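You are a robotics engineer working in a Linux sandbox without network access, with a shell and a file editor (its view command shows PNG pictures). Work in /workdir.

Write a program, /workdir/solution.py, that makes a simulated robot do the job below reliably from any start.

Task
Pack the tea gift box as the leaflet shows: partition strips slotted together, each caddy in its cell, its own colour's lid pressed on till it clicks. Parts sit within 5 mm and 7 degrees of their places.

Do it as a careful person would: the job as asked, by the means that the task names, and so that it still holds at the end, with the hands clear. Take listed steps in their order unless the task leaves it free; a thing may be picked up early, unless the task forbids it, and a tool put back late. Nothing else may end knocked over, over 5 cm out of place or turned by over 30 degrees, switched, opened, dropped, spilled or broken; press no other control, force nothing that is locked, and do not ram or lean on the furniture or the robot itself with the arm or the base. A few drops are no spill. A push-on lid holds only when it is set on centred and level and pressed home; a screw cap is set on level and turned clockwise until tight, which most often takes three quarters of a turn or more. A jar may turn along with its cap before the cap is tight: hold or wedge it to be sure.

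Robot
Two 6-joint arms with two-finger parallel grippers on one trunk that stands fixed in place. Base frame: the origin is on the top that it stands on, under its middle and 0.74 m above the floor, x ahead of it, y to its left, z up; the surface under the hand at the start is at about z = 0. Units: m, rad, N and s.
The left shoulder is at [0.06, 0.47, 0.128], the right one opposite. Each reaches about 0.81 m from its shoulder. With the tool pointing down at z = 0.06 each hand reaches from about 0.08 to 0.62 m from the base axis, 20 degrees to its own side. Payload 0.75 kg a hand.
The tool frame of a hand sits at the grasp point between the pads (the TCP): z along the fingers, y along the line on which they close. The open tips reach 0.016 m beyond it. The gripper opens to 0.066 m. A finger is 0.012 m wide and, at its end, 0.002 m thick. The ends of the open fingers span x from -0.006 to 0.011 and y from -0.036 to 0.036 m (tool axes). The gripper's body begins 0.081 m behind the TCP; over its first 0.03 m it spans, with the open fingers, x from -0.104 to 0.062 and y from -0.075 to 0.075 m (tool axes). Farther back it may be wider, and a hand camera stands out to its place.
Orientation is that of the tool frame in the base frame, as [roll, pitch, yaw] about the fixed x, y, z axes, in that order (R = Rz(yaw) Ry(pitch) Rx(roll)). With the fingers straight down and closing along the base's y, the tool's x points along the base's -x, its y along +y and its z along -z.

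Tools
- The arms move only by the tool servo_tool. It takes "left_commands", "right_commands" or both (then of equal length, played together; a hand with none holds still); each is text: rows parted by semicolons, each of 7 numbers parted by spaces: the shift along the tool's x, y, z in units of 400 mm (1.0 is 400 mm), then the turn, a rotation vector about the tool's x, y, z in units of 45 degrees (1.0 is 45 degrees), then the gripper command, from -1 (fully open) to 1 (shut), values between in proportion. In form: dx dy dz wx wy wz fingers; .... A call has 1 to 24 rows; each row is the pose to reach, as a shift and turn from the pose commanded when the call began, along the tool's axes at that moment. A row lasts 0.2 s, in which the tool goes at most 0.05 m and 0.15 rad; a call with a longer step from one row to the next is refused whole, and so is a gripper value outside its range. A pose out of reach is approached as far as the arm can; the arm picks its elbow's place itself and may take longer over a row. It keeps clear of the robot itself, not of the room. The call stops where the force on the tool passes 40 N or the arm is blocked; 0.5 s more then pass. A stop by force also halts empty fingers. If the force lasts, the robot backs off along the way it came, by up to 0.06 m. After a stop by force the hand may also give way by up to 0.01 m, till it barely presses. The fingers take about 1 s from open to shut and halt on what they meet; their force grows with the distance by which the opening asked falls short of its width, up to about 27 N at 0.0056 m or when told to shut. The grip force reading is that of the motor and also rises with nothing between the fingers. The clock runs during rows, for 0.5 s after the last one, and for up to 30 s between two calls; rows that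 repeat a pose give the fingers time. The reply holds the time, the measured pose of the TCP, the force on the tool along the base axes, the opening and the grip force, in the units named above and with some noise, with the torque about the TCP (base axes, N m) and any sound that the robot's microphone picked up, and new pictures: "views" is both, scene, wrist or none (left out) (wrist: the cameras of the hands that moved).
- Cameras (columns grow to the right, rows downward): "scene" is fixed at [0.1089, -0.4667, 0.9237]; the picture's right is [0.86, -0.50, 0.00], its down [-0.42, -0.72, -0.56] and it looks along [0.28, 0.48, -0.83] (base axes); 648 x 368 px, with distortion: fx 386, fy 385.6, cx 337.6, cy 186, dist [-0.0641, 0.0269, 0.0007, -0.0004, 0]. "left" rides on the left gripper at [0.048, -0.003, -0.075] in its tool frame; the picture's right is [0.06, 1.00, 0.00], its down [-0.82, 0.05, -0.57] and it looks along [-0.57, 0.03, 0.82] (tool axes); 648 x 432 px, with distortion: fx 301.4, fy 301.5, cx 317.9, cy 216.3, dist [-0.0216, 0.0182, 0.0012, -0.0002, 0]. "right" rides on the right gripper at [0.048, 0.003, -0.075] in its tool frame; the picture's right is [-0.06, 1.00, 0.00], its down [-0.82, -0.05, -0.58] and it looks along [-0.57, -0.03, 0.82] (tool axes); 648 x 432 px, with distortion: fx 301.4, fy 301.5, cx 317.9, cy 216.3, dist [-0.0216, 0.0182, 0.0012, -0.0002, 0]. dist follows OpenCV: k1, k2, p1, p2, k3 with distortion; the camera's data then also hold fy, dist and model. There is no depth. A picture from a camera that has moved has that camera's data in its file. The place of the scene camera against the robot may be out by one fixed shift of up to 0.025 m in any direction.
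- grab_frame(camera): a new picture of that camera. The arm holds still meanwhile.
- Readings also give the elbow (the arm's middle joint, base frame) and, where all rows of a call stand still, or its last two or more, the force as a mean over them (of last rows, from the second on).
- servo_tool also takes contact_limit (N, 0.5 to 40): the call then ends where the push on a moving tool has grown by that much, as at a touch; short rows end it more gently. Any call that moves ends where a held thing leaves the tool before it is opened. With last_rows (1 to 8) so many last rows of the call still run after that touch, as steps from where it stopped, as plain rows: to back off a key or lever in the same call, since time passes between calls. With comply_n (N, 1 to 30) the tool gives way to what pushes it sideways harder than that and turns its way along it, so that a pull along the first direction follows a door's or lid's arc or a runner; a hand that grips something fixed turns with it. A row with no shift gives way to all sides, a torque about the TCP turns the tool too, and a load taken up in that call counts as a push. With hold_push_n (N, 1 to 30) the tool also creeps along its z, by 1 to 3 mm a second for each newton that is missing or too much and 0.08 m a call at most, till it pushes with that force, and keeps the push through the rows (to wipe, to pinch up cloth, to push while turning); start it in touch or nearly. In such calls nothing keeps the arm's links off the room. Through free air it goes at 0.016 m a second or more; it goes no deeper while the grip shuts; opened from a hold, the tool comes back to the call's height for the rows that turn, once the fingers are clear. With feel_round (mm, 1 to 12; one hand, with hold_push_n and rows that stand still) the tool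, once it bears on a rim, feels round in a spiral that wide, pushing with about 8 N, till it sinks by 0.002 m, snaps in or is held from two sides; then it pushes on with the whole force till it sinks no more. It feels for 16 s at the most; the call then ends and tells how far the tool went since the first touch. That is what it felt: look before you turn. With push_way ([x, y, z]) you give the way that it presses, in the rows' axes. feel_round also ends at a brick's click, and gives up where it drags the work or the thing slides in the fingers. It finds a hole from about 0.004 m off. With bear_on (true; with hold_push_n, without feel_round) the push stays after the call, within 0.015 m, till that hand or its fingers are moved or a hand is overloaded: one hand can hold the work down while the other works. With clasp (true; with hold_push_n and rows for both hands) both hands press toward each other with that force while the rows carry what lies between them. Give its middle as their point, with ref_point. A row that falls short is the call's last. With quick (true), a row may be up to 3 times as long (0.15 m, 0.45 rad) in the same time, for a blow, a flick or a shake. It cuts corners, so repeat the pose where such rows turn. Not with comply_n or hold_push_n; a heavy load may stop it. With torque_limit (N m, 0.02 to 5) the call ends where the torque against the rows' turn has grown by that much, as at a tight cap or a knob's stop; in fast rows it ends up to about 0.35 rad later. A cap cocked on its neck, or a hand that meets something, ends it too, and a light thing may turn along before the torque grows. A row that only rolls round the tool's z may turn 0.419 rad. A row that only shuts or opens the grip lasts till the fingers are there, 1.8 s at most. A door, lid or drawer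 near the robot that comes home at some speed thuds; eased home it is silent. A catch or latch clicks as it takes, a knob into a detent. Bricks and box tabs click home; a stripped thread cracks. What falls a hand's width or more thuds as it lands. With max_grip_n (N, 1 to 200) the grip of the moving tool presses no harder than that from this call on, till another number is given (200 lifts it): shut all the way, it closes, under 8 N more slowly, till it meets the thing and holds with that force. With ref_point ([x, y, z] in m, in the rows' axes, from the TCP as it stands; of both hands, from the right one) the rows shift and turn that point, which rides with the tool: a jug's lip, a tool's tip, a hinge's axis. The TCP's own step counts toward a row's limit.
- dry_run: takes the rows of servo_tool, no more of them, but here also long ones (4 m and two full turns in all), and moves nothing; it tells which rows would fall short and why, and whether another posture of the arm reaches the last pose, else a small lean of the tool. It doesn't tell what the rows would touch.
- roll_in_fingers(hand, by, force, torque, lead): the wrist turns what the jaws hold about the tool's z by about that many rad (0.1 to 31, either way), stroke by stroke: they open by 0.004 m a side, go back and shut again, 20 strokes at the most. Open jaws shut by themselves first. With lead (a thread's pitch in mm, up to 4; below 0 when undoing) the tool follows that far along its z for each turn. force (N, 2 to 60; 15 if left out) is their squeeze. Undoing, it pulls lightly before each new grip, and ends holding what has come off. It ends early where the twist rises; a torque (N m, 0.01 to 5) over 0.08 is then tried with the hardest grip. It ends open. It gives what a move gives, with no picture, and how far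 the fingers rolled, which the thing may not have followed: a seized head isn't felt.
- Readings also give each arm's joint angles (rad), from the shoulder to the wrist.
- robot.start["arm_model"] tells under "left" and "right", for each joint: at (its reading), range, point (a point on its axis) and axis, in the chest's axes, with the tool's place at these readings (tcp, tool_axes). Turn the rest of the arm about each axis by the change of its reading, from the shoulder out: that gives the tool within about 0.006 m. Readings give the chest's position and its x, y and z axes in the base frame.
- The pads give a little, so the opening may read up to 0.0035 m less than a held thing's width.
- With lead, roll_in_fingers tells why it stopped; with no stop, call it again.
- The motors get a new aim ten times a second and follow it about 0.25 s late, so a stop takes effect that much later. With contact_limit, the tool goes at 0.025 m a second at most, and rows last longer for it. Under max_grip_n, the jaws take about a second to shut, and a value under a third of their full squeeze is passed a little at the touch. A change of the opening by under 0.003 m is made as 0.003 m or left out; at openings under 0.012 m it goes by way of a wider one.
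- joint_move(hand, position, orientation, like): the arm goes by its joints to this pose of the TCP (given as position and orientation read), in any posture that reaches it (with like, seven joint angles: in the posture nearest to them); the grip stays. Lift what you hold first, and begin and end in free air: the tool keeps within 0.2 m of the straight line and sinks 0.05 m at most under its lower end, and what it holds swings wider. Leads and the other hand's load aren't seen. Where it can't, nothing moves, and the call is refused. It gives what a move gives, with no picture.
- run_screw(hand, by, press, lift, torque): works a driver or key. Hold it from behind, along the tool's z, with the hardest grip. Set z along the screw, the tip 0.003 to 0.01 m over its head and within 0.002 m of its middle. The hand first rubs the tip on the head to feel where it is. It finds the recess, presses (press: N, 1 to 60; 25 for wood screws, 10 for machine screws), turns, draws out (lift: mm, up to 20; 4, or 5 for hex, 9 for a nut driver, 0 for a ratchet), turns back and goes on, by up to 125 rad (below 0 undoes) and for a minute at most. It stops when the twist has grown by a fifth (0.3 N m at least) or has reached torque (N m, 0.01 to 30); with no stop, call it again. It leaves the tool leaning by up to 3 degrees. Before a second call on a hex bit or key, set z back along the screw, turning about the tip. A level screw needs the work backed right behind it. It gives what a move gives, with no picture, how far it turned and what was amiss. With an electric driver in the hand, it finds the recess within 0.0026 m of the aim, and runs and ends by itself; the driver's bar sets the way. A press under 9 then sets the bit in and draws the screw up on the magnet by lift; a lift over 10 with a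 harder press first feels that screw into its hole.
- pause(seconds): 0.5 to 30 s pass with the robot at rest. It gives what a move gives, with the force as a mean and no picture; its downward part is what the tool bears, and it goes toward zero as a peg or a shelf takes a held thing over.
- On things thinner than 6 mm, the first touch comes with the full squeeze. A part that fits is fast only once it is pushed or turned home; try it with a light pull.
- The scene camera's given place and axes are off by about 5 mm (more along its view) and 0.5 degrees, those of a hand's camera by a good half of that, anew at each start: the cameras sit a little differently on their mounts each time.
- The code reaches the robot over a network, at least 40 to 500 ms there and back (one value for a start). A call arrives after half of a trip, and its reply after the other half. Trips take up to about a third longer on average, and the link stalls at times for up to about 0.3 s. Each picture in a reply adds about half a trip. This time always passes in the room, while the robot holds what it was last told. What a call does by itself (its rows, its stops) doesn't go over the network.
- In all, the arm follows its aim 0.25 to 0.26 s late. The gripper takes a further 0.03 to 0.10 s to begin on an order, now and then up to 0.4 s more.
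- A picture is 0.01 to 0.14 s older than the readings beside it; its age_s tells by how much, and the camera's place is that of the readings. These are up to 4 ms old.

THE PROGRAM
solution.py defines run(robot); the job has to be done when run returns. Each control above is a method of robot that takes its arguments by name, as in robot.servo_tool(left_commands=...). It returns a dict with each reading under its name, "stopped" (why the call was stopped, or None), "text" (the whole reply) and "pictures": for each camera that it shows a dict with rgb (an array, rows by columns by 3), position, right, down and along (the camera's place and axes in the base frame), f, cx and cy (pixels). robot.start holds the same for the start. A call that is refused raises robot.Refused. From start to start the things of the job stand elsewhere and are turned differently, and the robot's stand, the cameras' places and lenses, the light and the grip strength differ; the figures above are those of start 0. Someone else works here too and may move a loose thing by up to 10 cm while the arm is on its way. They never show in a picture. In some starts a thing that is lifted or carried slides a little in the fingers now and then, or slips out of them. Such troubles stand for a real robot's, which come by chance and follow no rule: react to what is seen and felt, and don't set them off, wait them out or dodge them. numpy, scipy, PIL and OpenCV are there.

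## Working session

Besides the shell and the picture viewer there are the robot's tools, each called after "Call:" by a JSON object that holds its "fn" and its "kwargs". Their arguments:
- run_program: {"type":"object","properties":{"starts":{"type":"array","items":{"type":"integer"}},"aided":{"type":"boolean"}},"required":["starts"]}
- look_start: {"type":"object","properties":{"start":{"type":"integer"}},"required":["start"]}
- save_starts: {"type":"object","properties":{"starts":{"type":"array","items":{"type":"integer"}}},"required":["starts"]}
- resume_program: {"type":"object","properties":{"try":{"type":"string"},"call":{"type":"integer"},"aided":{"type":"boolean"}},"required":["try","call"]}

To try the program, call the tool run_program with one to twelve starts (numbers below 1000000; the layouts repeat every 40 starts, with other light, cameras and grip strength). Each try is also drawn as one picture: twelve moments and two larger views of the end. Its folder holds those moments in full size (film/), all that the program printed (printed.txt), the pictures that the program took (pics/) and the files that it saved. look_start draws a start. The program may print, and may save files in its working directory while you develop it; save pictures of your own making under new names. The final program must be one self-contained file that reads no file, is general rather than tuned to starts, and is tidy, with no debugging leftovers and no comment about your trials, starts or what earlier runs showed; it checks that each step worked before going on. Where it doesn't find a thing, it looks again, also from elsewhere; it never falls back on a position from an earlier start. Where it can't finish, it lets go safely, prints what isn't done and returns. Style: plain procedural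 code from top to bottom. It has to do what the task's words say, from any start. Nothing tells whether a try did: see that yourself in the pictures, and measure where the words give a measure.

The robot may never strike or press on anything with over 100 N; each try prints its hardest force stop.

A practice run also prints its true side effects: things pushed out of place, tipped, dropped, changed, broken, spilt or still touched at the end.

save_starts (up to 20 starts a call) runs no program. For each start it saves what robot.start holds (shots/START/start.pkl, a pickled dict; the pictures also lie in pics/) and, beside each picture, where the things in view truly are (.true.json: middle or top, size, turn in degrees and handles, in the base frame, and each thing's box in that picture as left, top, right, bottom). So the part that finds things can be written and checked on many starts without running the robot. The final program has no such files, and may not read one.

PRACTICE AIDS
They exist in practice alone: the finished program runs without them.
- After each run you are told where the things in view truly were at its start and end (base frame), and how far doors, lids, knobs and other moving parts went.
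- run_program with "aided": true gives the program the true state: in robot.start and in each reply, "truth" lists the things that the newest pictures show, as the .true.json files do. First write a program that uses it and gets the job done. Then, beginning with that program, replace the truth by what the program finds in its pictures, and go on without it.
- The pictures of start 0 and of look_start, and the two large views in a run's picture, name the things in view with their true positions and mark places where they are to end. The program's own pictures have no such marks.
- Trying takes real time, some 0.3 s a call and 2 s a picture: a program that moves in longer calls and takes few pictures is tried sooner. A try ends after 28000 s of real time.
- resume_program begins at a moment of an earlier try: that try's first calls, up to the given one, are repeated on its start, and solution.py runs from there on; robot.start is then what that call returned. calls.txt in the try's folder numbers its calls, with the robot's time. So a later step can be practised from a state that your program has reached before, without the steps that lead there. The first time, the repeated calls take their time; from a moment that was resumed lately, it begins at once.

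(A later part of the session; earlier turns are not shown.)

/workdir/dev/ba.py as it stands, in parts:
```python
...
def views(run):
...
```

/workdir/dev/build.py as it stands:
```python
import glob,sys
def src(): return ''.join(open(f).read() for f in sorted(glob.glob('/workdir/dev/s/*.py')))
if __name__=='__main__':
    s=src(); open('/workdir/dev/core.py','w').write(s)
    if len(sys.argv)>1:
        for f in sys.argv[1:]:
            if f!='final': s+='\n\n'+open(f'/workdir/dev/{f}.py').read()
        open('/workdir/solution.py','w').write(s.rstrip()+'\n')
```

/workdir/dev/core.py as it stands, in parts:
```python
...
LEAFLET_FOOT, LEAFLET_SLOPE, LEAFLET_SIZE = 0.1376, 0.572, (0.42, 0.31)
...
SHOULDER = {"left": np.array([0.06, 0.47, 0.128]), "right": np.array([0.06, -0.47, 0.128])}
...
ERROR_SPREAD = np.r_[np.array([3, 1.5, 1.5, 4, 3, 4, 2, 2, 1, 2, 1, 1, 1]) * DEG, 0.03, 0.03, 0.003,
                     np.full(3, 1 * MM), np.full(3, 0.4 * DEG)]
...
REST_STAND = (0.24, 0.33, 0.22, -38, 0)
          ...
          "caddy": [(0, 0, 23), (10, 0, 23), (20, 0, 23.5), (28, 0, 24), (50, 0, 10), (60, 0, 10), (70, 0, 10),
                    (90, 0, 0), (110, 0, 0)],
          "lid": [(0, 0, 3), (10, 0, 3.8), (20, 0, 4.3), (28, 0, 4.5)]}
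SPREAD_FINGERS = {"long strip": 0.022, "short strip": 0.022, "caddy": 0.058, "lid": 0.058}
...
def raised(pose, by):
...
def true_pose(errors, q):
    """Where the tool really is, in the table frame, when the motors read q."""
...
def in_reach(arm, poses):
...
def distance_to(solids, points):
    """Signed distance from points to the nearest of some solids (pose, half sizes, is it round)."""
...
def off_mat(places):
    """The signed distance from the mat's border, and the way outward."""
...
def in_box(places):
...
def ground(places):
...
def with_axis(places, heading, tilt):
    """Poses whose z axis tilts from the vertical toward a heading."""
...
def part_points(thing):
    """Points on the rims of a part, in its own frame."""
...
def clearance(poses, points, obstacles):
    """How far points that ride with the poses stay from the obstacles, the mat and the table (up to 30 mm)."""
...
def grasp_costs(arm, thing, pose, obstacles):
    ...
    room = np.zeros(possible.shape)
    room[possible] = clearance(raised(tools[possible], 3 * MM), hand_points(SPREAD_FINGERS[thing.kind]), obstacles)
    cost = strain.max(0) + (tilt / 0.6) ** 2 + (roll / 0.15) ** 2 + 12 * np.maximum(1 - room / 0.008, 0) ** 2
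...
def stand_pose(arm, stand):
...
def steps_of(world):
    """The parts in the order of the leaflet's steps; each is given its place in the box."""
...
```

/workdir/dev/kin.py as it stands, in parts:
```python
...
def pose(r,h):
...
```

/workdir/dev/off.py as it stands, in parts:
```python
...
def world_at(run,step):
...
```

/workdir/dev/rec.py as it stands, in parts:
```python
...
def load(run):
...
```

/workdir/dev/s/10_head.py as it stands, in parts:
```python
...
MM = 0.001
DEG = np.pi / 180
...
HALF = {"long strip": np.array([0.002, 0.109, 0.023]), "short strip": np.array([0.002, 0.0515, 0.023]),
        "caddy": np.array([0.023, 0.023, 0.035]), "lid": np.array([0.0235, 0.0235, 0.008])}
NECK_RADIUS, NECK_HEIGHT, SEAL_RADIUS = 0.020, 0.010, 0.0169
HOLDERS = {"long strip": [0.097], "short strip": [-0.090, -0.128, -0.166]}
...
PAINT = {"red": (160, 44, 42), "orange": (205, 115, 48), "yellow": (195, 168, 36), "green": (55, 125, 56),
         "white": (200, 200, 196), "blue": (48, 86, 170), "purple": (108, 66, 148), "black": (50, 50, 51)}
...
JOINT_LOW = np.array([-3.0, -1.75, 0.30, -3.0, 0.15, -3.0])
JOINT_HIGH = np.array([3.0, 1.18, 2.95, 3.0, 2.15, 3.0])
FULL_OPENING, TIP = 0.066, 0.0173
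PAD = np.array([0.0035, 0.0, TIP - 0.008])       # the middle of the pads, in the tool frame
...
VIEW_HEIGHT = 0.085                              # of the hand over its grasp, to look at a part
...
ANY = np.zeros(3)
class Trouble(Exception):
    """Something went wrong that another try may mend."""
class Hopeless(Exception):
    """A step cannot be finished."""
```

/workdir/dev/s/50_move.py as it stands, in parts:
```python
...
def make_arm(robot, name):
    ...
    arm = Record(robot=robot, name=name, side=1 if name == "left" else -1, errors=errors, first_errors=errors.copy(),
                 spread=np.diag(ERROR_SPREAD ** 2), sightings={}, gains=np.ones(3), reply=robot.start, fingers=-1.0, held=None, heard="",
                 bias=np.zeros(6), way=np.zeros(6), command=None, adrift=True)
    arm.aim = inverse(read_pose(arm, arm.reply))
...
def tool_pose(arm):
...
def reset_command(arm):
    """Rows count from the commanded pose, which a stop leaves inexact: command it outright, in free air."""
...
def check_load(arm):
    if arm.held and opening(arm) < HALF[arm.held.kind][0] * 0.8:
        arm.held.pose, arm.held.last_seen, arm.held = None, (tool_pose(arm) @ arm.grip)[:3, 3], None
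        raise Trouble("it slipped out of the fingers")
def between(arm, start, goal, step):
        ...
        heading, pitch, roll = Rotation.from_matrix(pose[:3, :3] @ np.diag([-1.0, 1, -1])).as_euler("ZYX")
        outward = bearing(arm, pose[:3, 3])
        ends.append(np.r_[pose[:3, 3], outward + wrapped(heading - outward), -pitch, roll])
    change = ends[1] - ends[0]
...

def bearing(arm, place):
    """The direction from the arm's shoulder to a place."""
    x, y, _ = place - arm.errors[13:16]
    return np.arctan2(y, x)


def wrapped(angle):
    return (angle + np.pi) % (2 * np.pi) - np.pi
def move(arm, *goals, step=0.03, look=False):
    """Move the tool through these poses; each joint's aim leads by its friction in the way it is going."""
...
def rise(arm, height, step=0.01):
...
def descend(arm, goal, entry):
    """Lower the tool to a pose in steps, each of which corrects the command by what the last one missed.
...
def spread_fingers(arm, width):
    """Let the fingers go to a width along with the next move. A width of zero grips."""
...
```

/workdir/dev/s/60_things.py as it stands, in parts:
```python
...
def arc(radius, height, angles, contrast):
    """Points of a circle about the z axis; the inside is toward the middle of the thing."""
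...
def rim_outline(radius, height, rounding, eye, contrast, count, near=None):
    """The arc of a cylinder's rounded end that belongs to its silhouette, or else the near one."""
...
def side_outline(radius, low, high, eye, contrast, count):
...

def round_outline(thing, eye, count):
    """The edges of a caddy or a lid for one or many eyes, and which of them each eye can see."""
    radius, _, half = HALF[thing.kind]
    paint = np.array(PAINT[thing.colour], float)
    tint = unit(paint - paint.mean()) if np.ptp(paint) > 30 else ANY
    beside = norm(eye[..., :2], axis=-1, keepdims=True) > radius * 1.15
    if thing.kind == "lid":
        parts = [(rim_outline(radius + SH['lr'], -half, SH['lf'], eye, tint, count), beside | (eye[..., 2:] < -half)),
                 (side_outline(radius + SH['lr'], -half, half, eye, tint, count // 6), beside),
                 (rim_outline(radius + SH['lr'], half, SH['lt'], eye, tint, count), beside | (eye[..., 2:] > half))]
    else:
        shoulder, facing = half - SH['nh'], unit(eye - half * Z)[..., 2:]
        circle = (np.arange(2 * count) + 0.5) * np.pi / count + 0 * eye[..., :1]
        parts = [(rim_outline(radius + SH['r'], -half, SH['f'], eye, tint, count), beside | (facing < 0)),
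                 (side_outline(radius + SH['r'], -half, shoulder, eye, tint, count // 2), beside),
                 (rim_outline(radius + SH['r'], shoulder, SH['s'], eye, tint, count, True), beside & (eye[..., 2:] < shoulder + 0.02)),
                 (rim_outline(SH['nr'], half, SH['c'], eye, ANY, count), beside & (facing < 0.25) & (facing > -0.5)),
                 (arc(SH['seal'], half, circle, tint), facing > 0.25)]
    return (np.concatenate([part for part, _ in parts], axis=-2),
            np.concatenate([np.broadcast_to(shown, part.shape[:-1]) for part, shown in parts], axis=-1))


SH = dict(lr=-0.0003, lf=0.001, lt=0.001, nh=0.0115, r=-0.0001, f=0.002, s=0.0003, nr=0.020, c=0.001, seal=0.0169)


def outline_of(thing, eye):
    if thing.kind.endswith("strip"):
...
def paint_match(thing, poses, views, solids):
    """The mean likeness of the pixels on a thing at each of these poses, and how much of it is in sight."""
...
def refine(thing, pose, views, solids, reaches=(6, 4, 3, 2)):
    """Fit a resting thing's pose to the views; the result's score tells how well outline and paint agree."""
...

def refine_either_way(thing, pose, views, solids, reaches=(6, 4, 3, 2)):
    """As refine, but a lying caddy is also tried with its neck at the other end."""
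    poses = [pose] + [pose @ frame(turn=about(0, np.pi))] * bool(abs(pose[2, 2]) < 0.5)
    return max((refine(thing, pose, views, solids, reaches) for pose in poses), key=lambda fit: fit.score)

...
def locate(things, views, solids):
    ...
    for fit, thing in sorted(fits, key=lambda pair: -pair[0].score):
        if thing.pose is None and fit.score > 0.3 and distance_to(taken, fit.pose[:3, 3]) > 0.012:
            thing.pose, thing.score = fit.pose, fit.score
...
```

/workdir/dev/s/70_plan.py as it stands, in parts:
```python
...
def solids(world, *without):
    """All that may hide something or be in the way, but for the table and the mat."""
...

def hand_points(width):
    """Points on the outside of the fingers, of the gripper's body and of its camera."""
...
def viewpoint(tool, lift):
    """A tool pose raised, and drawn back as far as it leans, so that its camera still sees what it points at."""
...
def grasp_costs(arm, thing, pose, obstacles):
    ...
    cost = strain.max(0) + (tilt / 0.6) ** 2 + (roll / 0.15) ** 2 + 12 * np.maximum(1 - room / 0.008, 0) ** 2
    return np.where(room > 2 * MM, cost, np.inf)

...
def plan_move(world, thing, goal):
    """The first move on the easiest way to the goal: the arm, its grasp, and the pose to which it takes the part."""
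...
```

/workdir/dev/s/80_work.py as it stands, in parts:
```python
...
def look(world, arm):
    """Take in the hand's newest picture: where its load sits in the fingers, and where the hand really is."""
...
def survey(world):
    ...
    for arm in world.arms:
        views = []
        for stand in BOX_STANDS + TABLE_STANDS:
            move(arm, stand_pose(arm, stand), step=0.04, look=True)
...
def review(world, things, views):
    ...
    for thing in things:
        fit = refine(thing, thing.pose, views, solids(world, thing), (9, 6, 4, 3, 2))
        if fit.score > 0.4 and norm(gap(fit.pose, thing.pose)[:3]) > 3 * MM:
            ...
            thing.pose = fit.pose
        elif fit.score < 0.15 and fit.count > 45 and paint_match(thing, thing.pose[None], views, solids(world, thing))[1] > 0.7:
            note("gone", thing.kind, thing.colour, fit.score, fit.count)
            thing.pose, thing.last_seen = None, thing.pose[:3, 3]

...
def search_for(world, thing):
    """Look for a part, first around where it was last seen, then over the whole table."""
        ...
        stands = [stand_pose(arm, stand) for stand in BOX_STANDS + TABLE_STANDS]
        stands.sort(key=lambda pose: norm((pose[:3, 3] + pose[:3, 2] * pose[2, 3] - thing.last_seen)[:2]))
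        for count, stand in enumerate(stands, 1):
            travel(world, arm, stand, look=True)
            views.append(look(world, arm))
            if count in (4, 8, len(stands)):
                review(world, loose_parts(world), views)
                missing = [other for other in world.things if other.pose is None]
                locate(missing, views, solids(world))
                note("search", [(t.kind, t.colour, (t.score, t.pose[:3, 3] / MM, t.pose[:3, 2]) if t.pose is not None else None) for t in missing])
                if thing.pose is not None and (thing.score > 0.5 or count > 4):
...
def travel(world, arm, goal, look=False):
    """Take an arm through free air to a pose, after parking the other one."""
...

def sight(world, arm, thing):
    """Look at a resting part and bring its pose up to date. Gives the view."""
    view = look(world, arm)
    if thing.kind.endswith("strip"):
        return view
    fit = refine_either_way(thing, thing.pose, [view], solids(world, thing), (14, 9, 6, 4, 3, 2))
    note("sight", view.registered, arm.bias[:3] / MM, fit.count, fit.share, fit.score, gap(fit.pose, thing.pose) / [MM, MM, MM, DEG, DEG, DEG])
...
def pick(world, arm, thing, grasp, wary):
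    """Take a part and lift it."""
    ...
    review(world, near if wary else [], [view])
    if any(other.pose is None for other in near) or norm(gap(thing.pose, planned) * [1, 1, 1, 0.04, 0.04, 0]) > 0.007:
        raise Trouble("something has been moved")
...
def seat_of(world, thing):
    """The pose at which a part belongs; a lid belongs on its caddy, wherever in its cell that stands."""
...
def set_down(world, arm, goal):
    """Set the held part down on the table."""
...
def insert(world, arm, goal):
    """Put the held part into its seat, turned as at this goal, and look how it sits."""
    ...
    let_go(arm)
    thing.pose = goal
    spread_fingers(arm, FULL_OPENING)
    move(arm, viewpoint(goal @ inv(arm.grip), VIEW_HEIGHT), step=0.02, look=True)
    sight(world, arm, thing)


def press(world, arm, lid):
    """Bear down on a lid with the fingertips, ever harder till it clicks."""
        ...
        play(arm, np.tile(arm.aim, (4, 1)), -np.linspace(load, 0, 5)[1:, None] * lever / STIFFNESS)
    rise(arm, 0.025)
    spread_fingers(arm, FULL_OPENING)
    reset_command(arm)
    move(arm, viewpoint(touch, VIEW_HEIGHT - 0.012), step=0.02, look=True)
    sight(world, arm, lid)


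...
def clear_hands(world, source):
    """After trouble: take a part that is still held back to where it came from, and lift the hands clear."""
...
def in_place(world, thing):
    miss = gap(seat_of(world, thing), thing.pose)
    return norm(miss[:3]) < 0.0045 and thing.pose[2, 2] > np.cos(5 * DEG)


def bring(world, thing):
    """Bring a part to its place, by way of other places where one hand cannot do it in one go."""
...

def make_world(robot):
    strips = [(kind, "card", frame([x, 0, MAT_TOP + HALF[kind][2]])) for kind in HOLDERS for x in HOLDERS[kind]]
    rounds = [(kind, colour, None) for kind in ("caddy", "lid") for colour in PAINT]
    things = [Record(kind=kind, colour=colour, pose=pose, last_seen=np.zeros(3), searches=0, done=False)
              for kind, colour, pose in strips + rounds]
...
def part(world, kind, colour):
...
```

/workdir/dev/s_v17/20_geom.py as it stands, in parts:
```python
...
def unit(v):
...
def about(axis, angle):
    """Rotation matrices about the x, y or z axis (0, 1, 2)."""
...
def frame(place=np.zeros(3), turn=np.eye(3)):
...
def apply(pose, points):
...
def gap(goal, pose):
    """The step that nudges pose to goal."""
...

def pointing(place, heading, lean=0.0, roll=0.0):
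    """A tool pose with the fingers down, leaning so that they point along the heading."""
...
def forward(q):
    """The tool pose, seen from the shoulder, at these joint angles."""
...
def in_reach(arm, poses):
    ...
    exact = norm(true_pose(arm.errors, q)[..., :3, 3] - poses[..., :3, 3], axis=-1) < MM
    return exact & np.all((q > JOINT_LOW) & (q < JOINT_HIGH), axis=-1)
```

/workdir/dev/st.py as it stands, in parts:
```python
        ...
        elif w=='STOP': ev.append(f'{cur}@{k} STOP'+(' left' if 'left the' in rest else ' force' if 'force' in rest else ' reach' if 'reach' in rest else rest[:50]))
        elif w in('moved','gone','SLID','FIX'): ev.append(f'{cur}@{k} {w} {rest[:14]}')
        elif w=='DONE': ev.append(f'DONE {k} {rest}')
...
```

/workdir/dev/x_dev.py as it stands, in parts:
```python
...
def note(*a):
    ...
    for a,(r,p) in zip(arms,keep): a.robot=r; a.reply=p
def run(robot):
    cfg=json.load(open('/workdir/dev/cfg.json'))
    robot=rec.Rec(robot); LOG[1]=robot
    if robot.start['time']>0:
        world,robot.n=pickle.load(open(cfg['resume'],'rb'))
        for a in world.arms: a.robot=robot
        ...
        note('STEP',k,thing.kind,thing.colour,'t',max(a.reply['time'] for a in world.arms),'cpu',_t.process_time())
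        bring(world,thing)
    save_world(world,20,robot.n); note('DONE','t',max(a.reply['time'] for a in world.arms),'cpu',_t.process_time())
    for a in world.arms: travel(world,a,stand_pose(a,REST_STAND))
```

View /workdir/tmp/a.png

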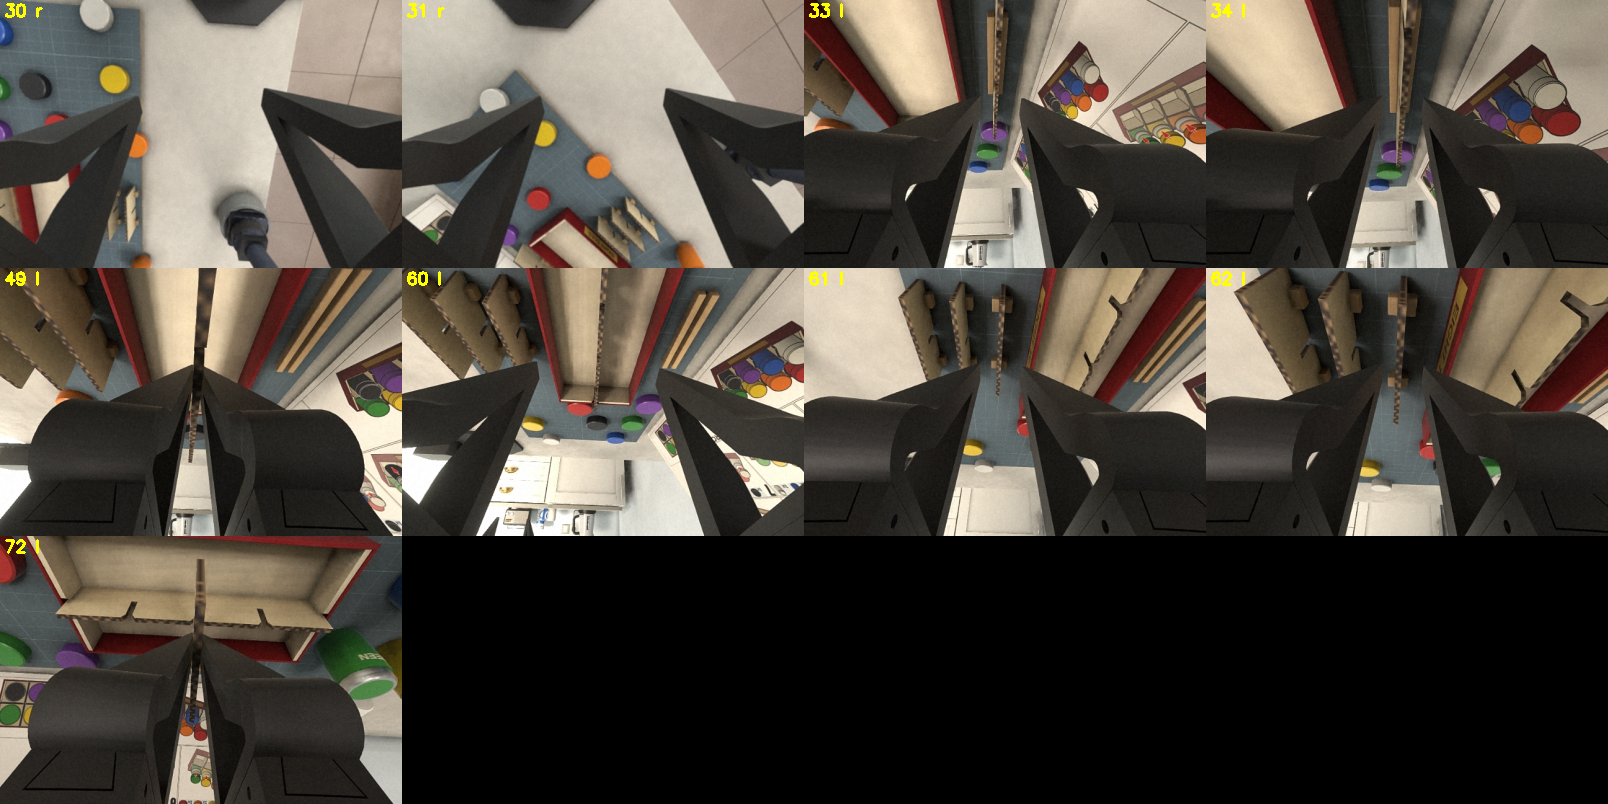

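```bash
cd /workdir/dev; python - <<'E'
import re
def sub(p,a,b,n=1):
    s=open(p).read(); assert s.count(a)>=1,(p,a); open(p,'w').write(s.replace(a,b) if n==0 else s.replace(a,b,n))
# shape constants
p='s/60_things.py'; s=open(p).read()
a=s.index('def round_outline('); b=s.index('def outline_of(')
s=s[:a]+'''def round_outline(thing, eye, count):
    """The edges of a caddy or a lid for one or many eyes, and which of them each eye can see."""
    radius, _, half = HALF[thing.kind]
    paint = np.array(PAINT[thing.colour], float)
    tint = unit(paint - paint.mean()) if np.ptp(paint) > 30 else ANY
    beside = norm(eye[..., :2], axis=-1, keepdims=True) > radius * 1.15
    if thing.kind == "lid":
        parts = [(rim_outline(radius, -half, MM, eye, tint, count), beside | (eye[..., 2:] < -half)),
                 (side_outline(radius, -half, half, eye, tint, count // 6), beside),
                 (rim_outline(radius, half, MM, eye, tint, count), beside | (eye[..., 2:] > half))]
    else:
        shoulder, facing = half - NECK_HEIGHT, unit(eye - half * Z)[..., 2:]
        circle = (np.arange(2 * count) + 0.5) * np.pi / count + 0 * eye[..., :1]
        parts = [(rim_outline(radius, -half, 2 * MM, eye, tint, count), beside | (facing < 0)),
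                 (side_outline(radius, -half, shoulder, eye, tint, count // 2), beside),
                 (rim_outline(radius, shoulder, 0.0, eye, tint, count, near=True), beside & (eye[..., 2:] < shoulder + 0.02)),
                 (rim_outline(NECK_RADIUS, half, MM, eye, ANY, count), beside & (facing < 0.25) & (facing > -0.5)),
                 (arc(SEAL_RADIUS, half, circle, tint), facing > 0.25)]
    return (np.concatenate([part for part, _ in parts], axis=-2),
            np.concatenate([np.broadcast_to(shown, part.shape[:-1]) for part, shown in parts], axis=-1))


'''+s[b:]
open(p,'w').write(s)
sub('s/10_head.py','"caddy": np.array([0.023, 0.023, 0.035]), "lid": np.array([0.0235, 0.0235, 0.008])}','"caddy": np.array([0.0229, 0.0229, 0.035]), "lid": np.array([0.0232, 0.0232, 0.008])}')
sub('s/10_head.py','0.020, 0.010, 0.0169','0.020, 0.0115, 0.0169')
sub('s/10_head.py','FULL_OPENING, TIP =','''# Points of the hand (tool frame), and how far from the foot of its own arm the robot keeps each of them.
GUARDED = np.array([[0, 0.041, -0.039], [0, -0.041, -0.039], [-0.084, 0, -0.098], [0, 0, 0.01]])
GUARD, ARM_FOOT = np.array([0.161, 0.161, 0.149, 0.137]), np.array([0, 0, -0.106])
FULL_OPENING, TIP =''')
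sub('s/20_geom.py','''    return exact & np.all((q > JOINT_LOW) & (q < JOINT_HIGH), axis=-1)''','''    allowed = np.all(norm(apply(forward(q), GUARDED) - ARM_FOOT, axis=-1) > GUARD, axis=-1)
    return exact & allowed & np.all((q > JOINT_LOW) & (q < JOINT_HIGH), axis=-1)''')
sub('s/20_geom.py','def pointing(','''def apart(pose, other):
    """How far two poses of a part differ, by their middles and their z axes."""
    return norm(np.r_[pose[:3, 3] - other[:3, 3], 0.04 * (pose[:3, 2] - other[:3, 2])])


def pointing(''')
sub('s/50_move.py','''        outward = bearing(arm, pose[:3, 3])
        ends.append(np.r_[pose[:3, 3], outward + wrapped(heading - outward), -pitch, roll])''','''        waist, *_, twist = joints_for(arm, pose)
        ends.append(np.r_[pose[:3, 3], waist - twist + wrapped(heading - waist + twist), -pitch, roll])''')
sub('s/50_move.py','''def bearing(arm, place):
    """The direction from the arm's shoulder to a place."""
    x, y, _ = place - arm.errors[13:16]
    return np.arctan2(y, x)


''','')
sub('s/50_move.py',"None, (tool_pose(arm) @ arm.grip)[:3, 3], None","None, tool_pose(arm) @ arm.grip, None")
sub('s/50_move.py','''reply=robot.start, fingers=-1.0, held=None, heard="",
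                 bias''','''reply=robot.start,
                 fingers=-1.0, held=None, heard="", snags=[], bias''')
sub('s/60_things.py','''    poses = [pose] + [pose @ frame(turn=about(0, np.pi))] * bool(abs(pose[2, 2]) < 0.5)
    return max((refine(thing, pose, views, solids, reaches) for pose in poses), key=lambda fit: fit.score)''','''    fit = refine(thing, pose, views, solids, reaches)
    if abs(pose[2, 2]) > 0.5:
        return fit
    reversed_fit = refine(thing, pose @ frame(turn=about(0, np.pi)), views, solids, reaches)
    return reversed_fit if reversed_fit.score > fit.score + margin else fit''')
sub('s/60_things.py','''def refine_either_way(thing, pose, views, solids, reaches=(6, 4, 3, 2)):
    """As refine, but a lying caddy is also tried with its neck at the other end."""''','''def refine_either_way(thing, pose, views, solids, reaches=(6, 4, 3, 2), margin=0.0):
    """As refine, but a lying caddy is taken to have its neck at the other end where that scores better by a margin."""''')
sub('s/60_things.py','fit.score > 0.3 and distance_to(taken','fit.score > 0.4 and distance_to(taken')
sub('s/70_plan.py','def hand_points(','''def hiders(world, thing):
    """What may hide a part; a lid is not hidden by the caddy that it covers."""
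    return solids(world, thing, part(world, "caddy", thing.colour) if thing.kind == "lid" else None)


def hand_points(''')
sub('s/70_plan.py','''    return np.where(room > 2 * MM, cost, np.inf)''','''    for snag in arm.snags:
        cost += 6 * np.exp(-norm(gap(snag, tools) / np.repeat([0.03, 0.4], 3), axis=-1) ** 2)
    return np.where(room > 2 * MM, cost, np.inf)''')
p='s/80_work.py'
sub(p,'''        fit = refine(thing, thing.pose, views, solids(world, thing), (9, 6, 4, 3, 2))''','''        fit = refine(thing, thing.pose, views, hiders(world, thing), (9, 6, 4, 3, 2))''')
sub(p,'paint_match(thing, thing.pose[None], views, solids(world, thing))','paint_match(thing, thing.pose[None], views, hiders(world, thing))')
sub(p,'None, thing.pose[:3, 3]','None, thing.pose',0)
sub(p,'''    views = []
    for arm in sorted(world.arms, key=lambda arm: norm(arm.errors[13:16] - thing.last_seen)):''','''    views, spot = [], thing.last_seen[:3, 3]
    for arm in sorted(world.arms, key=lambda arm: norm(arm.errors[13:16] - spot)):''')
sub(p,'pose[2, 3] - thing.last_seen)[:2]','pose[2, 3] - spot)[:2]')
sub(p,'''            views.append(look(world, arm))
''','''            views.append(look(world, arm))
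            fit = refine(thing, thing.last_seen, views, hiders(world, thing), (9, 6, 4, 3, 2))
            if count > 1 and fit.score > 0.55:
                thing.pose = fit.pose
                return
''')
sub(p,'refine_either_way(thing, thing.pose, [view], solids(world, thing), (14, 9, 6, 4, 3, 2))','refine_either_way(thing, thing.pose, [view], hiders(world, thing), (14, 9, 6, 4, 3, 2), margin=0.1)')
sub(p,'''or norm(gap(thing.pose, planned) * [1, 1, 1, 0.04, 0.04, 0]) > 0.007:''','''or apart(thing.pose, planned) > 0.007:''')
sub(p,'''    sight(world, arm, thing)
    if descend(''','''    sight(world, arm, thing)
    if apart(thing.pose, planned) > 0.009:
        raise Trouble("it has been moved")
    if descend(''')
s=open(p).read(); a=s.index('def bring('); b=s.index('def make_world(')
s=s[:a]+'''def carry(world, thing, wary):
    """Make one move of a part: into its seat, or to a place from which it can be taken there."""
    arm, grasp, stop, final = plan_move(world, thing, seat_of(world, thing))
    note("plan", thing.kind, thing.colour, arm.name, final, describe(thing.pose @ grasp), describe(stop @ grasp))
    arm.snags.append(thing.pose @ grasp)
    if final and thing.kind == "lid":
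        spread_fingers(arm, FULL_OPENING)
        travel(world, arm, viewpoint(stop @ grasp, VIEW_HEIGHT), look=True)
        if not in_place(world, thing):
            sight(world, arm, part(world, "caddy", thing.colour))
    pick(world, arm, thing, grasp, wary)
    arm.snags[-1] = stop @ grasp
    if not final:
        set_down(world, arm, stop)
    elif not insert(world, arm, stop):
        raise Trouble("it does not sit right")
    elif thing.kind == "lid" and "snap" not in arm.heard and not press(world, arm, thing):
        raise Trouble("it does not click")
    arm.snags.pop()
    return final


def bring(world, thing):
    """Bring a part to its place, and try again after trouble."""
    troubles, source = 0, None
    for arm in world.arms:
        arm.snags = []
    for _ in range(12):
        try:
            clear_hands(world, source)
            for other in world.things:
                if other.pose is None and (other is thing or other.searches < 2):
                    other.searches += 1
                    search_for(world, other)
            source = thing.pose
            if in_place(world, thing) and (thing.kind != "lid" or thing.clicked) or carry(world, thing, wary=troubles == 0):
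                thing.done = True
                return
        except (Trouble, world.arms[0].robot.Refused) as trouble:
            print(f"{thing.colour} {thing.kind}: {trouble}")
            note("TROUBLE", trouble)
            troubles += 1
            if troubles > 5:
                break
    raise Hopeless("too many tries")


'''+s[b:]
open(p,'w').write(s)
sub(p,'''    thing.pose = goal
    spread_fingers(arm, FULL_OPENING)
    move(arm, viewpoint(goal @ inv(arm.grip), VIEW_HEIGHT), step=0.02, look=True)
    sight(world, arm, thing)
''','''    thing.pose, thing.clicked = goal, thing.clicked or "snap" in arm.heard
    spread_fingers(arm, FULL_OPENING)
    move(arm, viewpoint(goal @ inv(arm.grip), VIEW_HEIGHT), step=0.02, look=True)
    sight(world, arm, thing)
    return in_place(world, thing)
''')
sub(p,'''    rise(arm, 0.025)
    spread_fingers(arm, FULL_OPENING)
    reset_command(arm)
    move(arm, viewpoint(touch, VIEW_HEIGHT - 0.012), step=0.02, look=True)
    sight(world, arm, lid)
''','''    lid.clicked = "snap" in arm.heard
    rise(arm, 0.025)
    spread_fingers(arm, FULL_OPENING)
    reset_command(arm)
    move(arm, viewpoint(touch, VIEW_HEIGHT - 0.012), step=0.02, look=True)
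    sight(world, arm, lid)
    return lid.clicked
''')
sub(p,'''thing.kind == "lid" and "snap" not in arm.heard and not press''','''thing.kind == "lid" and not thing.clicked and not press''')
sub(p,'last_seen=np.zeros(3), searches=0, done=False)','last_seen=np.eye(4), searches=0, clicked=False, done=False)')
sub(p,'''    return norm(miss[:3]) < 0.0045 and thing.pose[2, 2] > np.cos(5 * DEG)''','''    return norm(miss[:3]) < 0.0045 and thing.pose[2, 2] > np.cos(5 * DEG)''')
s=open('x_dev.py').read()
s=s.replace('def run(robot):','''def run(robot):
    try: run_(robot)
    except Exception as e:
        import traceback; note('CRASH',repr(e)); traceback.print_exc(file=LOG[0]); LOG[0].flush()
def run_(robot):''').replace('''        bring(world,thing)
''','''        try: bring(world,thing)
        except Hopeless as e: note('CRASH',repr(e)); return
''')
open('x_dev.py','w').write(s)
sub('st.py',"w in('moved','gone','SLID','FIX')","w in('moved','gone','SLID','FIX','CRASH')")
E
python build.py x_dev; python - <<'E'
import json,glob
T=json.load(open('/workdir/shots/4/pics/000_scene.true.json')); print(type(T)); 
for t in (T if isinstance(T,list) else T.get('things',T))[:40]: print({k:v for k,v in t.items() if k!='box'})
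E
```

```text
<class 'dict'>
{'name': 'long partition strip', 'centre': [0.497, 0.0, 0.031], 'size': [0.218, 0.004, 0.046], 'yaw': -90.0, 'tilt': 0, 'foot_top_z': [0.008, 0.054]}
{'name': 'short partition strip', 'centre': [0.234, 0.0, 0.031], 'size': [0.103, 0.004, 0.046], 'yaw': -90.0, 'tilt': 0, 'foot_top_z': [0.008, 0.054]}
{'name': 'short partition strip', 'centre': [0.272, 0.0, 0.031], 'size': [0.103, 0.004, 0.046], 'yaw': -90.0, 'tilt': 0, 'foot_top_z': [0.008, 0.054]}
{'name': 'short partition strip', 'centre': [0.31, 0.0, 0.031], 'size': [0.103, 0.004, 0.046], 'yaw': -90.0, 'tilt': 0, 'foot_top_z': [0.008, 0.054]}
{'name': 'tea caddy', 'centre': [0.46, 0.339, 0.043], 'size': [0.046, 0.046, 0.07], 'yaw': -68.0, 'tilt': 0, 'foot_top_z': [0.008, 0.078]}
{'name': 'tea caddy', 'centre': [0.218, 0.154, 0.043], 'size': [0.046, 0.046, 0.07], 'yaw': 106.0, 'tilt': 0, 'foot_top_z': [0.008, 0.078]}
{'name': 'tea caddy', 'centre': [0.461, 0.246, 0.043], 'size': [0.046, 0.046, 0.07], 'yaw': -104.0, 'tilt': 0, 'foot_top_z': [0.008, 0.078]}
{'name': 'tea caddy', 'centre': [0.452, 0.17, 0.043], 'size': [0.046, 0.046, 0.07], 'yaw': -102.0, 'tilt': 0, 'foot_top_z': [0.008, 0.078]}
{'name': 'tea caddy', 'centre': [0.582, 0.258, 0.023], 'size': [0.046, 0.046, 0.07], 'yaw': 90.0, 'tilt': 90, 'foot_top_z': [-0.01, 0.055]}
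{'name': 'tea caddy', 'centre': [0.377, 0.198, 0.043], 'size': [0.046, 0.046, 0.07], 'yaw': 89.0, 'tilt': 0, 'foot_top_z': [0.008, 0.078]}
{'name': 'tea caddy', 'centre': [0.242, 0.316, 0.043], 'size': [0.046, 0.046, 0.07], 'yaw': -79.0, 'tilt': 0, 'foot_top_z': [0.008, 0.078]}
{'name': 'tea caddy', 'centre': [0.292, 0.246, 0.043], 'size': [0.046, 0.046, 0.07], 'yaw': -90.0, 'tilt': 0, 'foot_top_z': [0.008, 0.078]}
{'name': 'red caddy lid', 'centre': [0.372, -0.17, 0.016], 'size': [0.047, 0.047, 0.016], 'yaw': -90.0, 'tilt': 0, 'foot_top_z': [0.008, 0.024]}
{'name': 'orange caddy lid', 'centre': [0.226, -0.144, 0.016], 'size': [0.047, 0.047, 0.016], 'yaw': -108.0, 'tilt': 0, 'foot_top_z': [0.008, 0.024]}
{'name': 'yellow caddy lid', 'centre': [0.261, -0.264, 0.016], 'size': [0.047, 0.047, 0.016], 'yaw': -43.0, 'tilt': 0, 'foot_top_z': [0.008, 0.024]}
{'name': 'green caddy lid', 'centre': [0.485, -0.235, 0.016], 'size': [0.047, 0.047, 0.016], 'yaw': -94.0, 'tilt': 0, 'foot_top_z': [0.008, 0.024]}
```

```bash
cd /workdir/dev; cat > t_sim.py <<'E'
import core,json,sys,time,glob,traceback; from core import *
from x_desc import describe
core.describe=describe
EV=[]; CUR=['']
def note(*a):
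    if a[0]=='TROUBLE': EV.append(f'{CUR[0]} {a[1]} {LAST[0]}')
    if a[0]=='plan': LAST[0]=' '.join(map(str,a[3:])); N[0]+=1
core.note=note; core.print=lambda *a:None; LAST=['']; N=[0]
class Robot:
    class Refused(Exception): pass
    start={f'{h}_{k}':v for h,s in (('left',1),('right',-1)) for k,v in (('position',[.32,.148*s,.23]),('orientation',[np.pi,0,np.pi]),('gripper_width',.066))}
W=[None]
def play(arm,aims,leads,look=False):
    poses=true_pose(arm.errors,aims); w=W[0]
    ok=in_reach(arm,poses)
    if not ok.all():
        q=aims[~ok][0]; hard=(q<JOINT_LOW-.1).any() or (q>JOINT_HIGH+.05).any() or (norm(apply(forward(q),GUARDED)-ARM_FOOT,axis=-1)<GUARD-.008).any()
        if hard: EV.append(f'{CUR[0]} unreach {arm.name} {describe(poses[~ok][0])} {q.round(2)} {sys._getframe(2).f_code.co_name}')
    if np.abs(np.diff(np.r_[arm.aim[None],aims],axis=0)).max()>.6: EV.append(f'{CUR[0]} jump {sys._getframe(2).f_code.co_name}')
    pts=hand_points(opening(arm)); t=T[0]
    c=clearance(poses,pts,solids(w,arm.held,t,part(w,'caddy',t.colour) if t is not None and t.kind=='lid' else None))
    if c.min()<0.001: EV.append(f'{CUR[0]} near {c.min()*1e3:.0f} {describe(poses[c.argmin()])} {sys._getframe(2).f_code.co_name}')
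    arm.aim=aims[-1]; arm.command=forward(arm.aim); return True
T=[None]
core.play=play; core.reset_command=lambda arm:None; core.tool_pose=lambda arm:true_pose(arm.errors,arm.aim)
def opening(arm): return max((1-arm.fingers)/2*FULL_OPENING,2*HALF[T[0].kind][0]-MM if arm.fingers==1 else 0)
core.opening=opening; core.push=lambda arm:0
core.look=lambda w,a:None; core.sight=lambda w,a,t:None; core.review=lambda *a:None
def descend(arm,goal,entry): move(arm,goal,step=.01); return 0
core.descend=descend
def take_snap(f):
    def g(world,arm,lid): 
        turn=core.tool_pose(arm)[:3,:3]; touch=frame(lid.pose[:3,3]+HALF['lid'][2]*Z-turn@[0.006,0,TIP],turn); spread_fingers(arm,.014)
        move(arm,raised(touch,.016),touch); spread_fingers(arm,.066); move(arm,raised(touch,.025),viewpoint(touch,VIEW_HEIGHT-.012)); lid.clicked=True; return True
    return g
core.press=take_snap(None)
class Any(dict):
    def __missing__(s,k): return 0.
def world_of(s,rng,shake):
    Th={}
    for f in glob.glob(f'/workdir/shots/{s}/pics/*.true.json'):
        for t in json.load(open(f))['things']: Th[(t['name'],tuple(t['centre']))]=t
    Th=list(Th.values()); ls=[t for t in Th if 'long' in t['name']][0]['centre']; o=np.array([ls[0]-.097,ls[1],0])
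    w=make_world(Robot()); W[0]=w
    for a in w.arms:
        a.errors=rng.normal(size=22)*ERROR_SPREAD*.6; a.errors[13:16]=SHOULDER[a.name]-o; a.reply=Any(a.reply); a.aim=joints_for(a,stand_pose(a,REST_STAND))
    left,right=(arm.errors[13:16]*[1,1,0] for arm in w.arms)
    face=frame(LEAFLET_FOOT*X,about(1,np.arctan(LEAFLET_SLOPE))); half=np.array([0.12,LEAFLET_SIZE[0]/2,LEAFLET_SIZE[1]/2])
    w.fixed+=[(face@frame([half[0],LEAF_Y,half[2]]),half,False),(frame(left),np.array([0.1,0.1,0.02]),True),(frame(right),np.array([0.1,0.1,0.02]),True),(frame((left+right)/2-SHOULDER["left"][0]*X),np.array([0.05,0.05,0.6]),True)]
    w.layout=list(rng.permutation(list(PAINT)))
    for kind,name,side in (('caddy','tea caddy',1),('lid',' lid',-1)):
        src=[t for t in Th if t['name'].endswith(name)]; rng.shuffle(src)
        for k,t in enumerate([t for t in w.things if t.kind==kind]):
            if k<len(src):
                p=np.array(src[k]['centre'])-o
                t.pose=with_axis(p,src[k]['yaw']*DEG+np.pi*rng.integers(2),90*DEG) if src[k]['tilt']>45 else with_axis(p,np.arctan2(*off_mat(p)[1][::-1]),src[k]['tilt']*DEG)
        for t in [t for t in w.things if t.kind==kind]:
            if t.pose is None or rng.random()<shake:
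                c=t.pose[:3,3] if t.pose is not None else None; t.pose=None
                for _ in range(3000):
                    p=c*[1,1,0]+np.r_[rng.uniform(-.07,.07,2),0] if c is not None else np.array([rng.uniform(-.2,.1),side*rng.uniform(.15,.38),0])
                    ly=kind=='caddy' and c is not None and rng.random()<.7
                    pose=with_axis(p+(ground(p)+.023)*Z,rng.uniform(0,7),90*DEG) if ly else frame(p+(ground(p)+HALF[kind][2])*Z)
                    P=apply(pose,part_points(t))
                    if distance_to(solids(w),P).min()>.012 and np.ptp(off_mat(P)[0]>0*1.) ==0 if False else (distance_to(solids(w),P).min()>.012 and len(set(off_mat(P)[0]>0))==1 and not in_box(p)): t.pose=pose; break
    return w
LEAF_Y=0.0
if __name__=='__main__':
    shake=float(sys.argv[1])
    for s in range(int(sys.argv[2]),int(sys.argv[3])):
        rng=np.random.default_rng(s); w=world_of(s%40,rng,shake); EV.clear(); N[0]=0; t0=time.time()
        for k,t in enumerate(steps_of(w)):
            CUR[0]=f'{k}{t.kind[0]}'; T[0]=t; p0=t.pose
            if p0 is None: t.pose=seat_of(w,t); continue
            try: bring(w,t)
            except Hopeless: EV.append(f'{CUR[0]} HOPELESS at {(p0[:3,3]*1e3).round()} ax {p0[:3,2].round(2)}'); t.pose=seat_of(w,t); [setattr(a,'held',None) for a in w.arms]
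        ev=list(dict.fromkeys(EV))
        if ev or N[0]>22: print(s,'moves',N[0],f'{time.time()-t0:.0f}s',*['\n   '+e for e in ev[:5]],flush=True)
E
cat > x_desc.py <<'E'
import numpy as np
from scipy.spatial.transform import Rotation
def describe(p):
    h,pi,r=Rotation.from_matrix(p[:3,:3]@np.diag([-1.,1,-1])).as_euler('ZYX',degrees=True)
    return f"({p[0,3]*1e3:.0f},{p[1,3]*1e3:.0f},{p[2,3]*1e3:.0f} h{h:.0f} l{-pi:.0f} r{r:.0f})"
E
python - <<'E'
from off import *
for r in ('020_start0','020_start2','020_start3','020_start4','020_start5','020_start7'):
    w,n=world_at(r,0); print(r,w.fixed[-4][0][:3,3],w.arms[0].errors[13:16])
E
(time python t_sim.py 0 0 20) > /tmp/a1.txt 2>&1 & python t_sim.py 0 20 40 > /tmp/a2.txt 2>&1; wait; cat /tmp/a1.txt /tmp/a2.txt | cut -c1-170
```

```text
020_start0 [ 0.32 -0.09  0.07] [-0.35  0.52  0.13]
020_start2 [ 0.32 -0.02  0.07] [-0.35  0.52  0.13]
020_start3 [ 0.32 -0.    0.07] [-0.33  0.52  0.13]
020_start4 [ 0.32 -0.11  0.07] [-0.33  0.47  0.13]
020_start5 [ 0.32 -0.    0.07] [-0.34  0.42  0.13]
020_start7 [0.32 0.   0.07] [-0.29  0.47  0.13]
Traceback (most recent call last):
  File "/workdir/dev/t_sim.py", line 75, in <module>
    try: bring(w,t)
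         ~~~~~^^^^^
  File "/workdir/dev/core.py", line 1432, in bring
    if in_place(world, thing) and (thing.kind != "lid" or thing.clicked) or carry(world, thing, wary=troubles == 0):
                                                                            ~~~~~^^^^^^^^^^^^^^^^^^^^^^^^^^^^^^^^^^
  File "/workdir/dev/core.py", line 1411, in carry
    elif not insert(world, arm, stop):
             ~~~~~~^^^^^^^^^^^^^^^^^^
  File "/workdir/dev/core.py", line 1320, in insert
    note("put", view.registered, arm.bias / [MM, MM, MM, DEG, DEG, DEG])
                ^^^^^^^^^^^^^^^
AttributeError: 'NoneType' object has no attribute 'registered'

real	0m0.498s
user	0m0.468s
sys	0m0.032s
Traceback (most recent call last):
  File "/workdir/dev/t_sim.py", line 75, in <module>
    try: bring(w,t)
         ~~~~~^^^^^
  File "/workdir/dev/core.py", line 1432, in bring
    if in_place(world, thing) and (thing.kind != "lid" or thing.clicked) or carry(world, thing, wary=troubles == 0):
                                                                            ~~~~~^^^^^^^^^^^^^^^^^^^^^^^^^^^^^^^^^^
  File "/workdir/dev/core.py", line 1411, in carry
    elif not insert(world, arm, stop):
             ~~~~~~^^^^^^^^^^^^^^^^^^
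  File "/workdir/dev/core.py", line 1320, in insert
    note("put", view.registered, arm.bias / [MM, MM, MM, DEG, DEG, DEG])
                ^^^^^^^^^^^^^^^
AttributeError: 'NoneType' object has no attribute 'registered'
```

```bash
cd /workdir/dev; sed -i 's/core.look=lambda w,a:None/core.look=lambda w,a:Record(registered=True)/' t_sim.py
(time python t_sim.py 0 0 20) > /tmp/a1.txt 2>&1 & python t_sim.py 0 20 40 > /tmp/a2.txt 2>&1; wait; cat /tmp/a1.txt /tmp/a2.txt | cut -c1-170 | head -90
```

```text
0 moves 23 10s
1 moves 24 13s
2 moves 25 14s
3 moves 23 9s 
   14c near -5 (-285,196,154 h90 l28 r0) travel 
   14c near 1 (-285,206,140 h90 l28 r0) pick
4 moves 21 20s 
   7c no hand can take it there left True (-182,154,76 h-60 l20 r0) (27,-27,81 h-60 l20 r0) 
   7c HOPELESS at [182. 258.  23.] ax [-0. -1.  0.]
5 moves 25 12s
6 moves 24 10s
7 moves 23 9s
8 moves 23 7s
9 moves 24 11s
10 moves 23 9s
11 moves 25 16s
13 moves 25 15s
14 moves 23 32s 
   7c the way is not free left False (-250,231,27 h-90 l-40 r0) (-245,-99,54 h-165 l50 r0) 
   15c no hand can take it there right True (-100,100,76 h75 l20 r0) (-27,-27,81 h45 l20 r0) 
   15c HOPELESS at [-158.  431.   23.] ax [-1.   -0.05  0.  ]
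15 moves 24 10s
16 moves 25 14s 
   10l near 1 (-185,-360,27 h16 l15 r-4) pick
17 moves 23 10s
19 moves 24 12s

real	4m9.325s
user	4m3.022s
sys	0m4.944s
20 moves 23 10s
21 moves 23 9s
22 moves 25 12s
23 moves 23 10s
24 moves 26 18s
25 moves 25 13s
26 moves 25 12s
28 moves 25 13s
29 moves 24 11s
30 moves 24 11s
31 moves 24 12s
32 moves 23 9s
33 moves 24 11s
34 moves 26 17s
35 moves 24 13s
36 moves 23 10s
37 moves 24 13s
38 moves 24 12s
39 moves 25 13s
```

```bash
cd /workdir/dev; cat > ed.py <<'E'
def sub(p,a,b,n=1):
    p=p if p.endswith('.py') else [f for f in __import__('glob').glob('/workdir/dev/s/*.py') if f.split('/')[-1].startswith(p)][0]
    s=open(p).read(); assert s.count(a)>=1,(p,a); open(p,'w').write(s.replace(a,b) if n==0 else s.replace(a,b,n))
def func(p,name,new):
    import re,glob
    p=[f for f in glob.glob('/workdir/dev/s/*.py') if f.split('/')[-1].startswith(p)][0]
    s=open(p).read(); a=s.index(f'def {name}('); m=re.search(r'\n\n\n(?=def |# ---|class )',s[a:]); b=a+m.start() if m else len(s.rstrip())
    open(p,'w').write(s[:a]+new.strip('\n')+s[b:] if new.strip() else s[:a]+s[b:].lstrip('\n'))
E
python - <<'E'
from ed import *
sub('10','(90, 0, 0), (110, 0, 0)],','(90, 0, 0), (110, 0, 0), (-70, 0, 0), (-90, 0, 0), (-110, 0, 0)],')
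sub('70','''    room[possible] = clearance(raised(tools[possible], 3 * MM), hand_points(SPREAD_FINGERS[thing.kind]), obstacles)''',
'''    room[possible] = clearance(raised(stops[::2, possible], 3 * MM), hand_points(SPREAD_FINGERS[thing.kind]), obstacles).min(0)''')
sub('t_sim.py','if ev or N[0]>22','if ev')
E
python build.py; python t_sim.py 0 3 5; python t_sim.py 0 14 15;  (time python t_sim.py 0.2 40 52) > /tmp/a1.txt 2>&1 & python t_sim.py 0.2 60 72 > /tmp/a2.txt 2>&1; wait; cat /tmp/a1.txt /tmp/a2.txt | cut -c1-150 | head -90
```

```text
14 moves 23 54s 
   7c the way is not free left False (-269,250,28 h-180 l-40 r-0) (-245,-99,54 h-165 l50 r0) 
   15c no hand can take it there right True (-100,100,76 h75 l20 r0) (-27,-27,81 h45 l20 r0) 
   15c HOPELESS at [-158.  431.   23.] ax [-1.   -0.05  0.  ]
42 moves 24 48s 
   4c no hand can take it there right True (-166,26,57 h90 l-0 r0) (26,-54,62 h0 l-0 r0) 
   4c HOPELESS at [-59. 141.  31.] ax [-0.73 -0.69  0.  ]
48 moves 22 40s 
   12c no hand can take it there right True (-41,-374,30 h15 l10 r0) (28,-80,93 h45 l10 r0) 
   12c HOPELESS at [ 46. 210.  31.] ax [-0.98  0.21  0.  ]
50 moves 22 35s 
   4c no hand can take it there right True (-166,-20,57 h90 l-0 r0) (-20,-54,62 h0 l-0 r0) 
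   4c HOPELESS at [-70. 254.  31.] ax [ 0.98 -0.19  0.  ]

real	5m24.109s
user	5m16.974s
sys	0m5.296s
60 moves 27 32s 
   5c the way is not free left False (-169,150,36 h-180 l-40 r-0) (-105,101,62 h-15 l50 r-0) 
   5c the way is not free right False (-169,149,36 h168 l-38 r-19) (-104,148,62 h30 l50 r0)
69 moves 27 34s 
   7c the way is not free left False (-278,211,32 h-158 l-0 r0) (-250,146,32 h-90 l-0 r0)
71 moves 25 34s 
   9l no hand can take it there right True (59,-157,30 h45 l20 r0) (27,81,94 h60 l20 r0) 
   9l HOPELESS at [-368.  -45.    8.] ax [0. 0. 1.]
```

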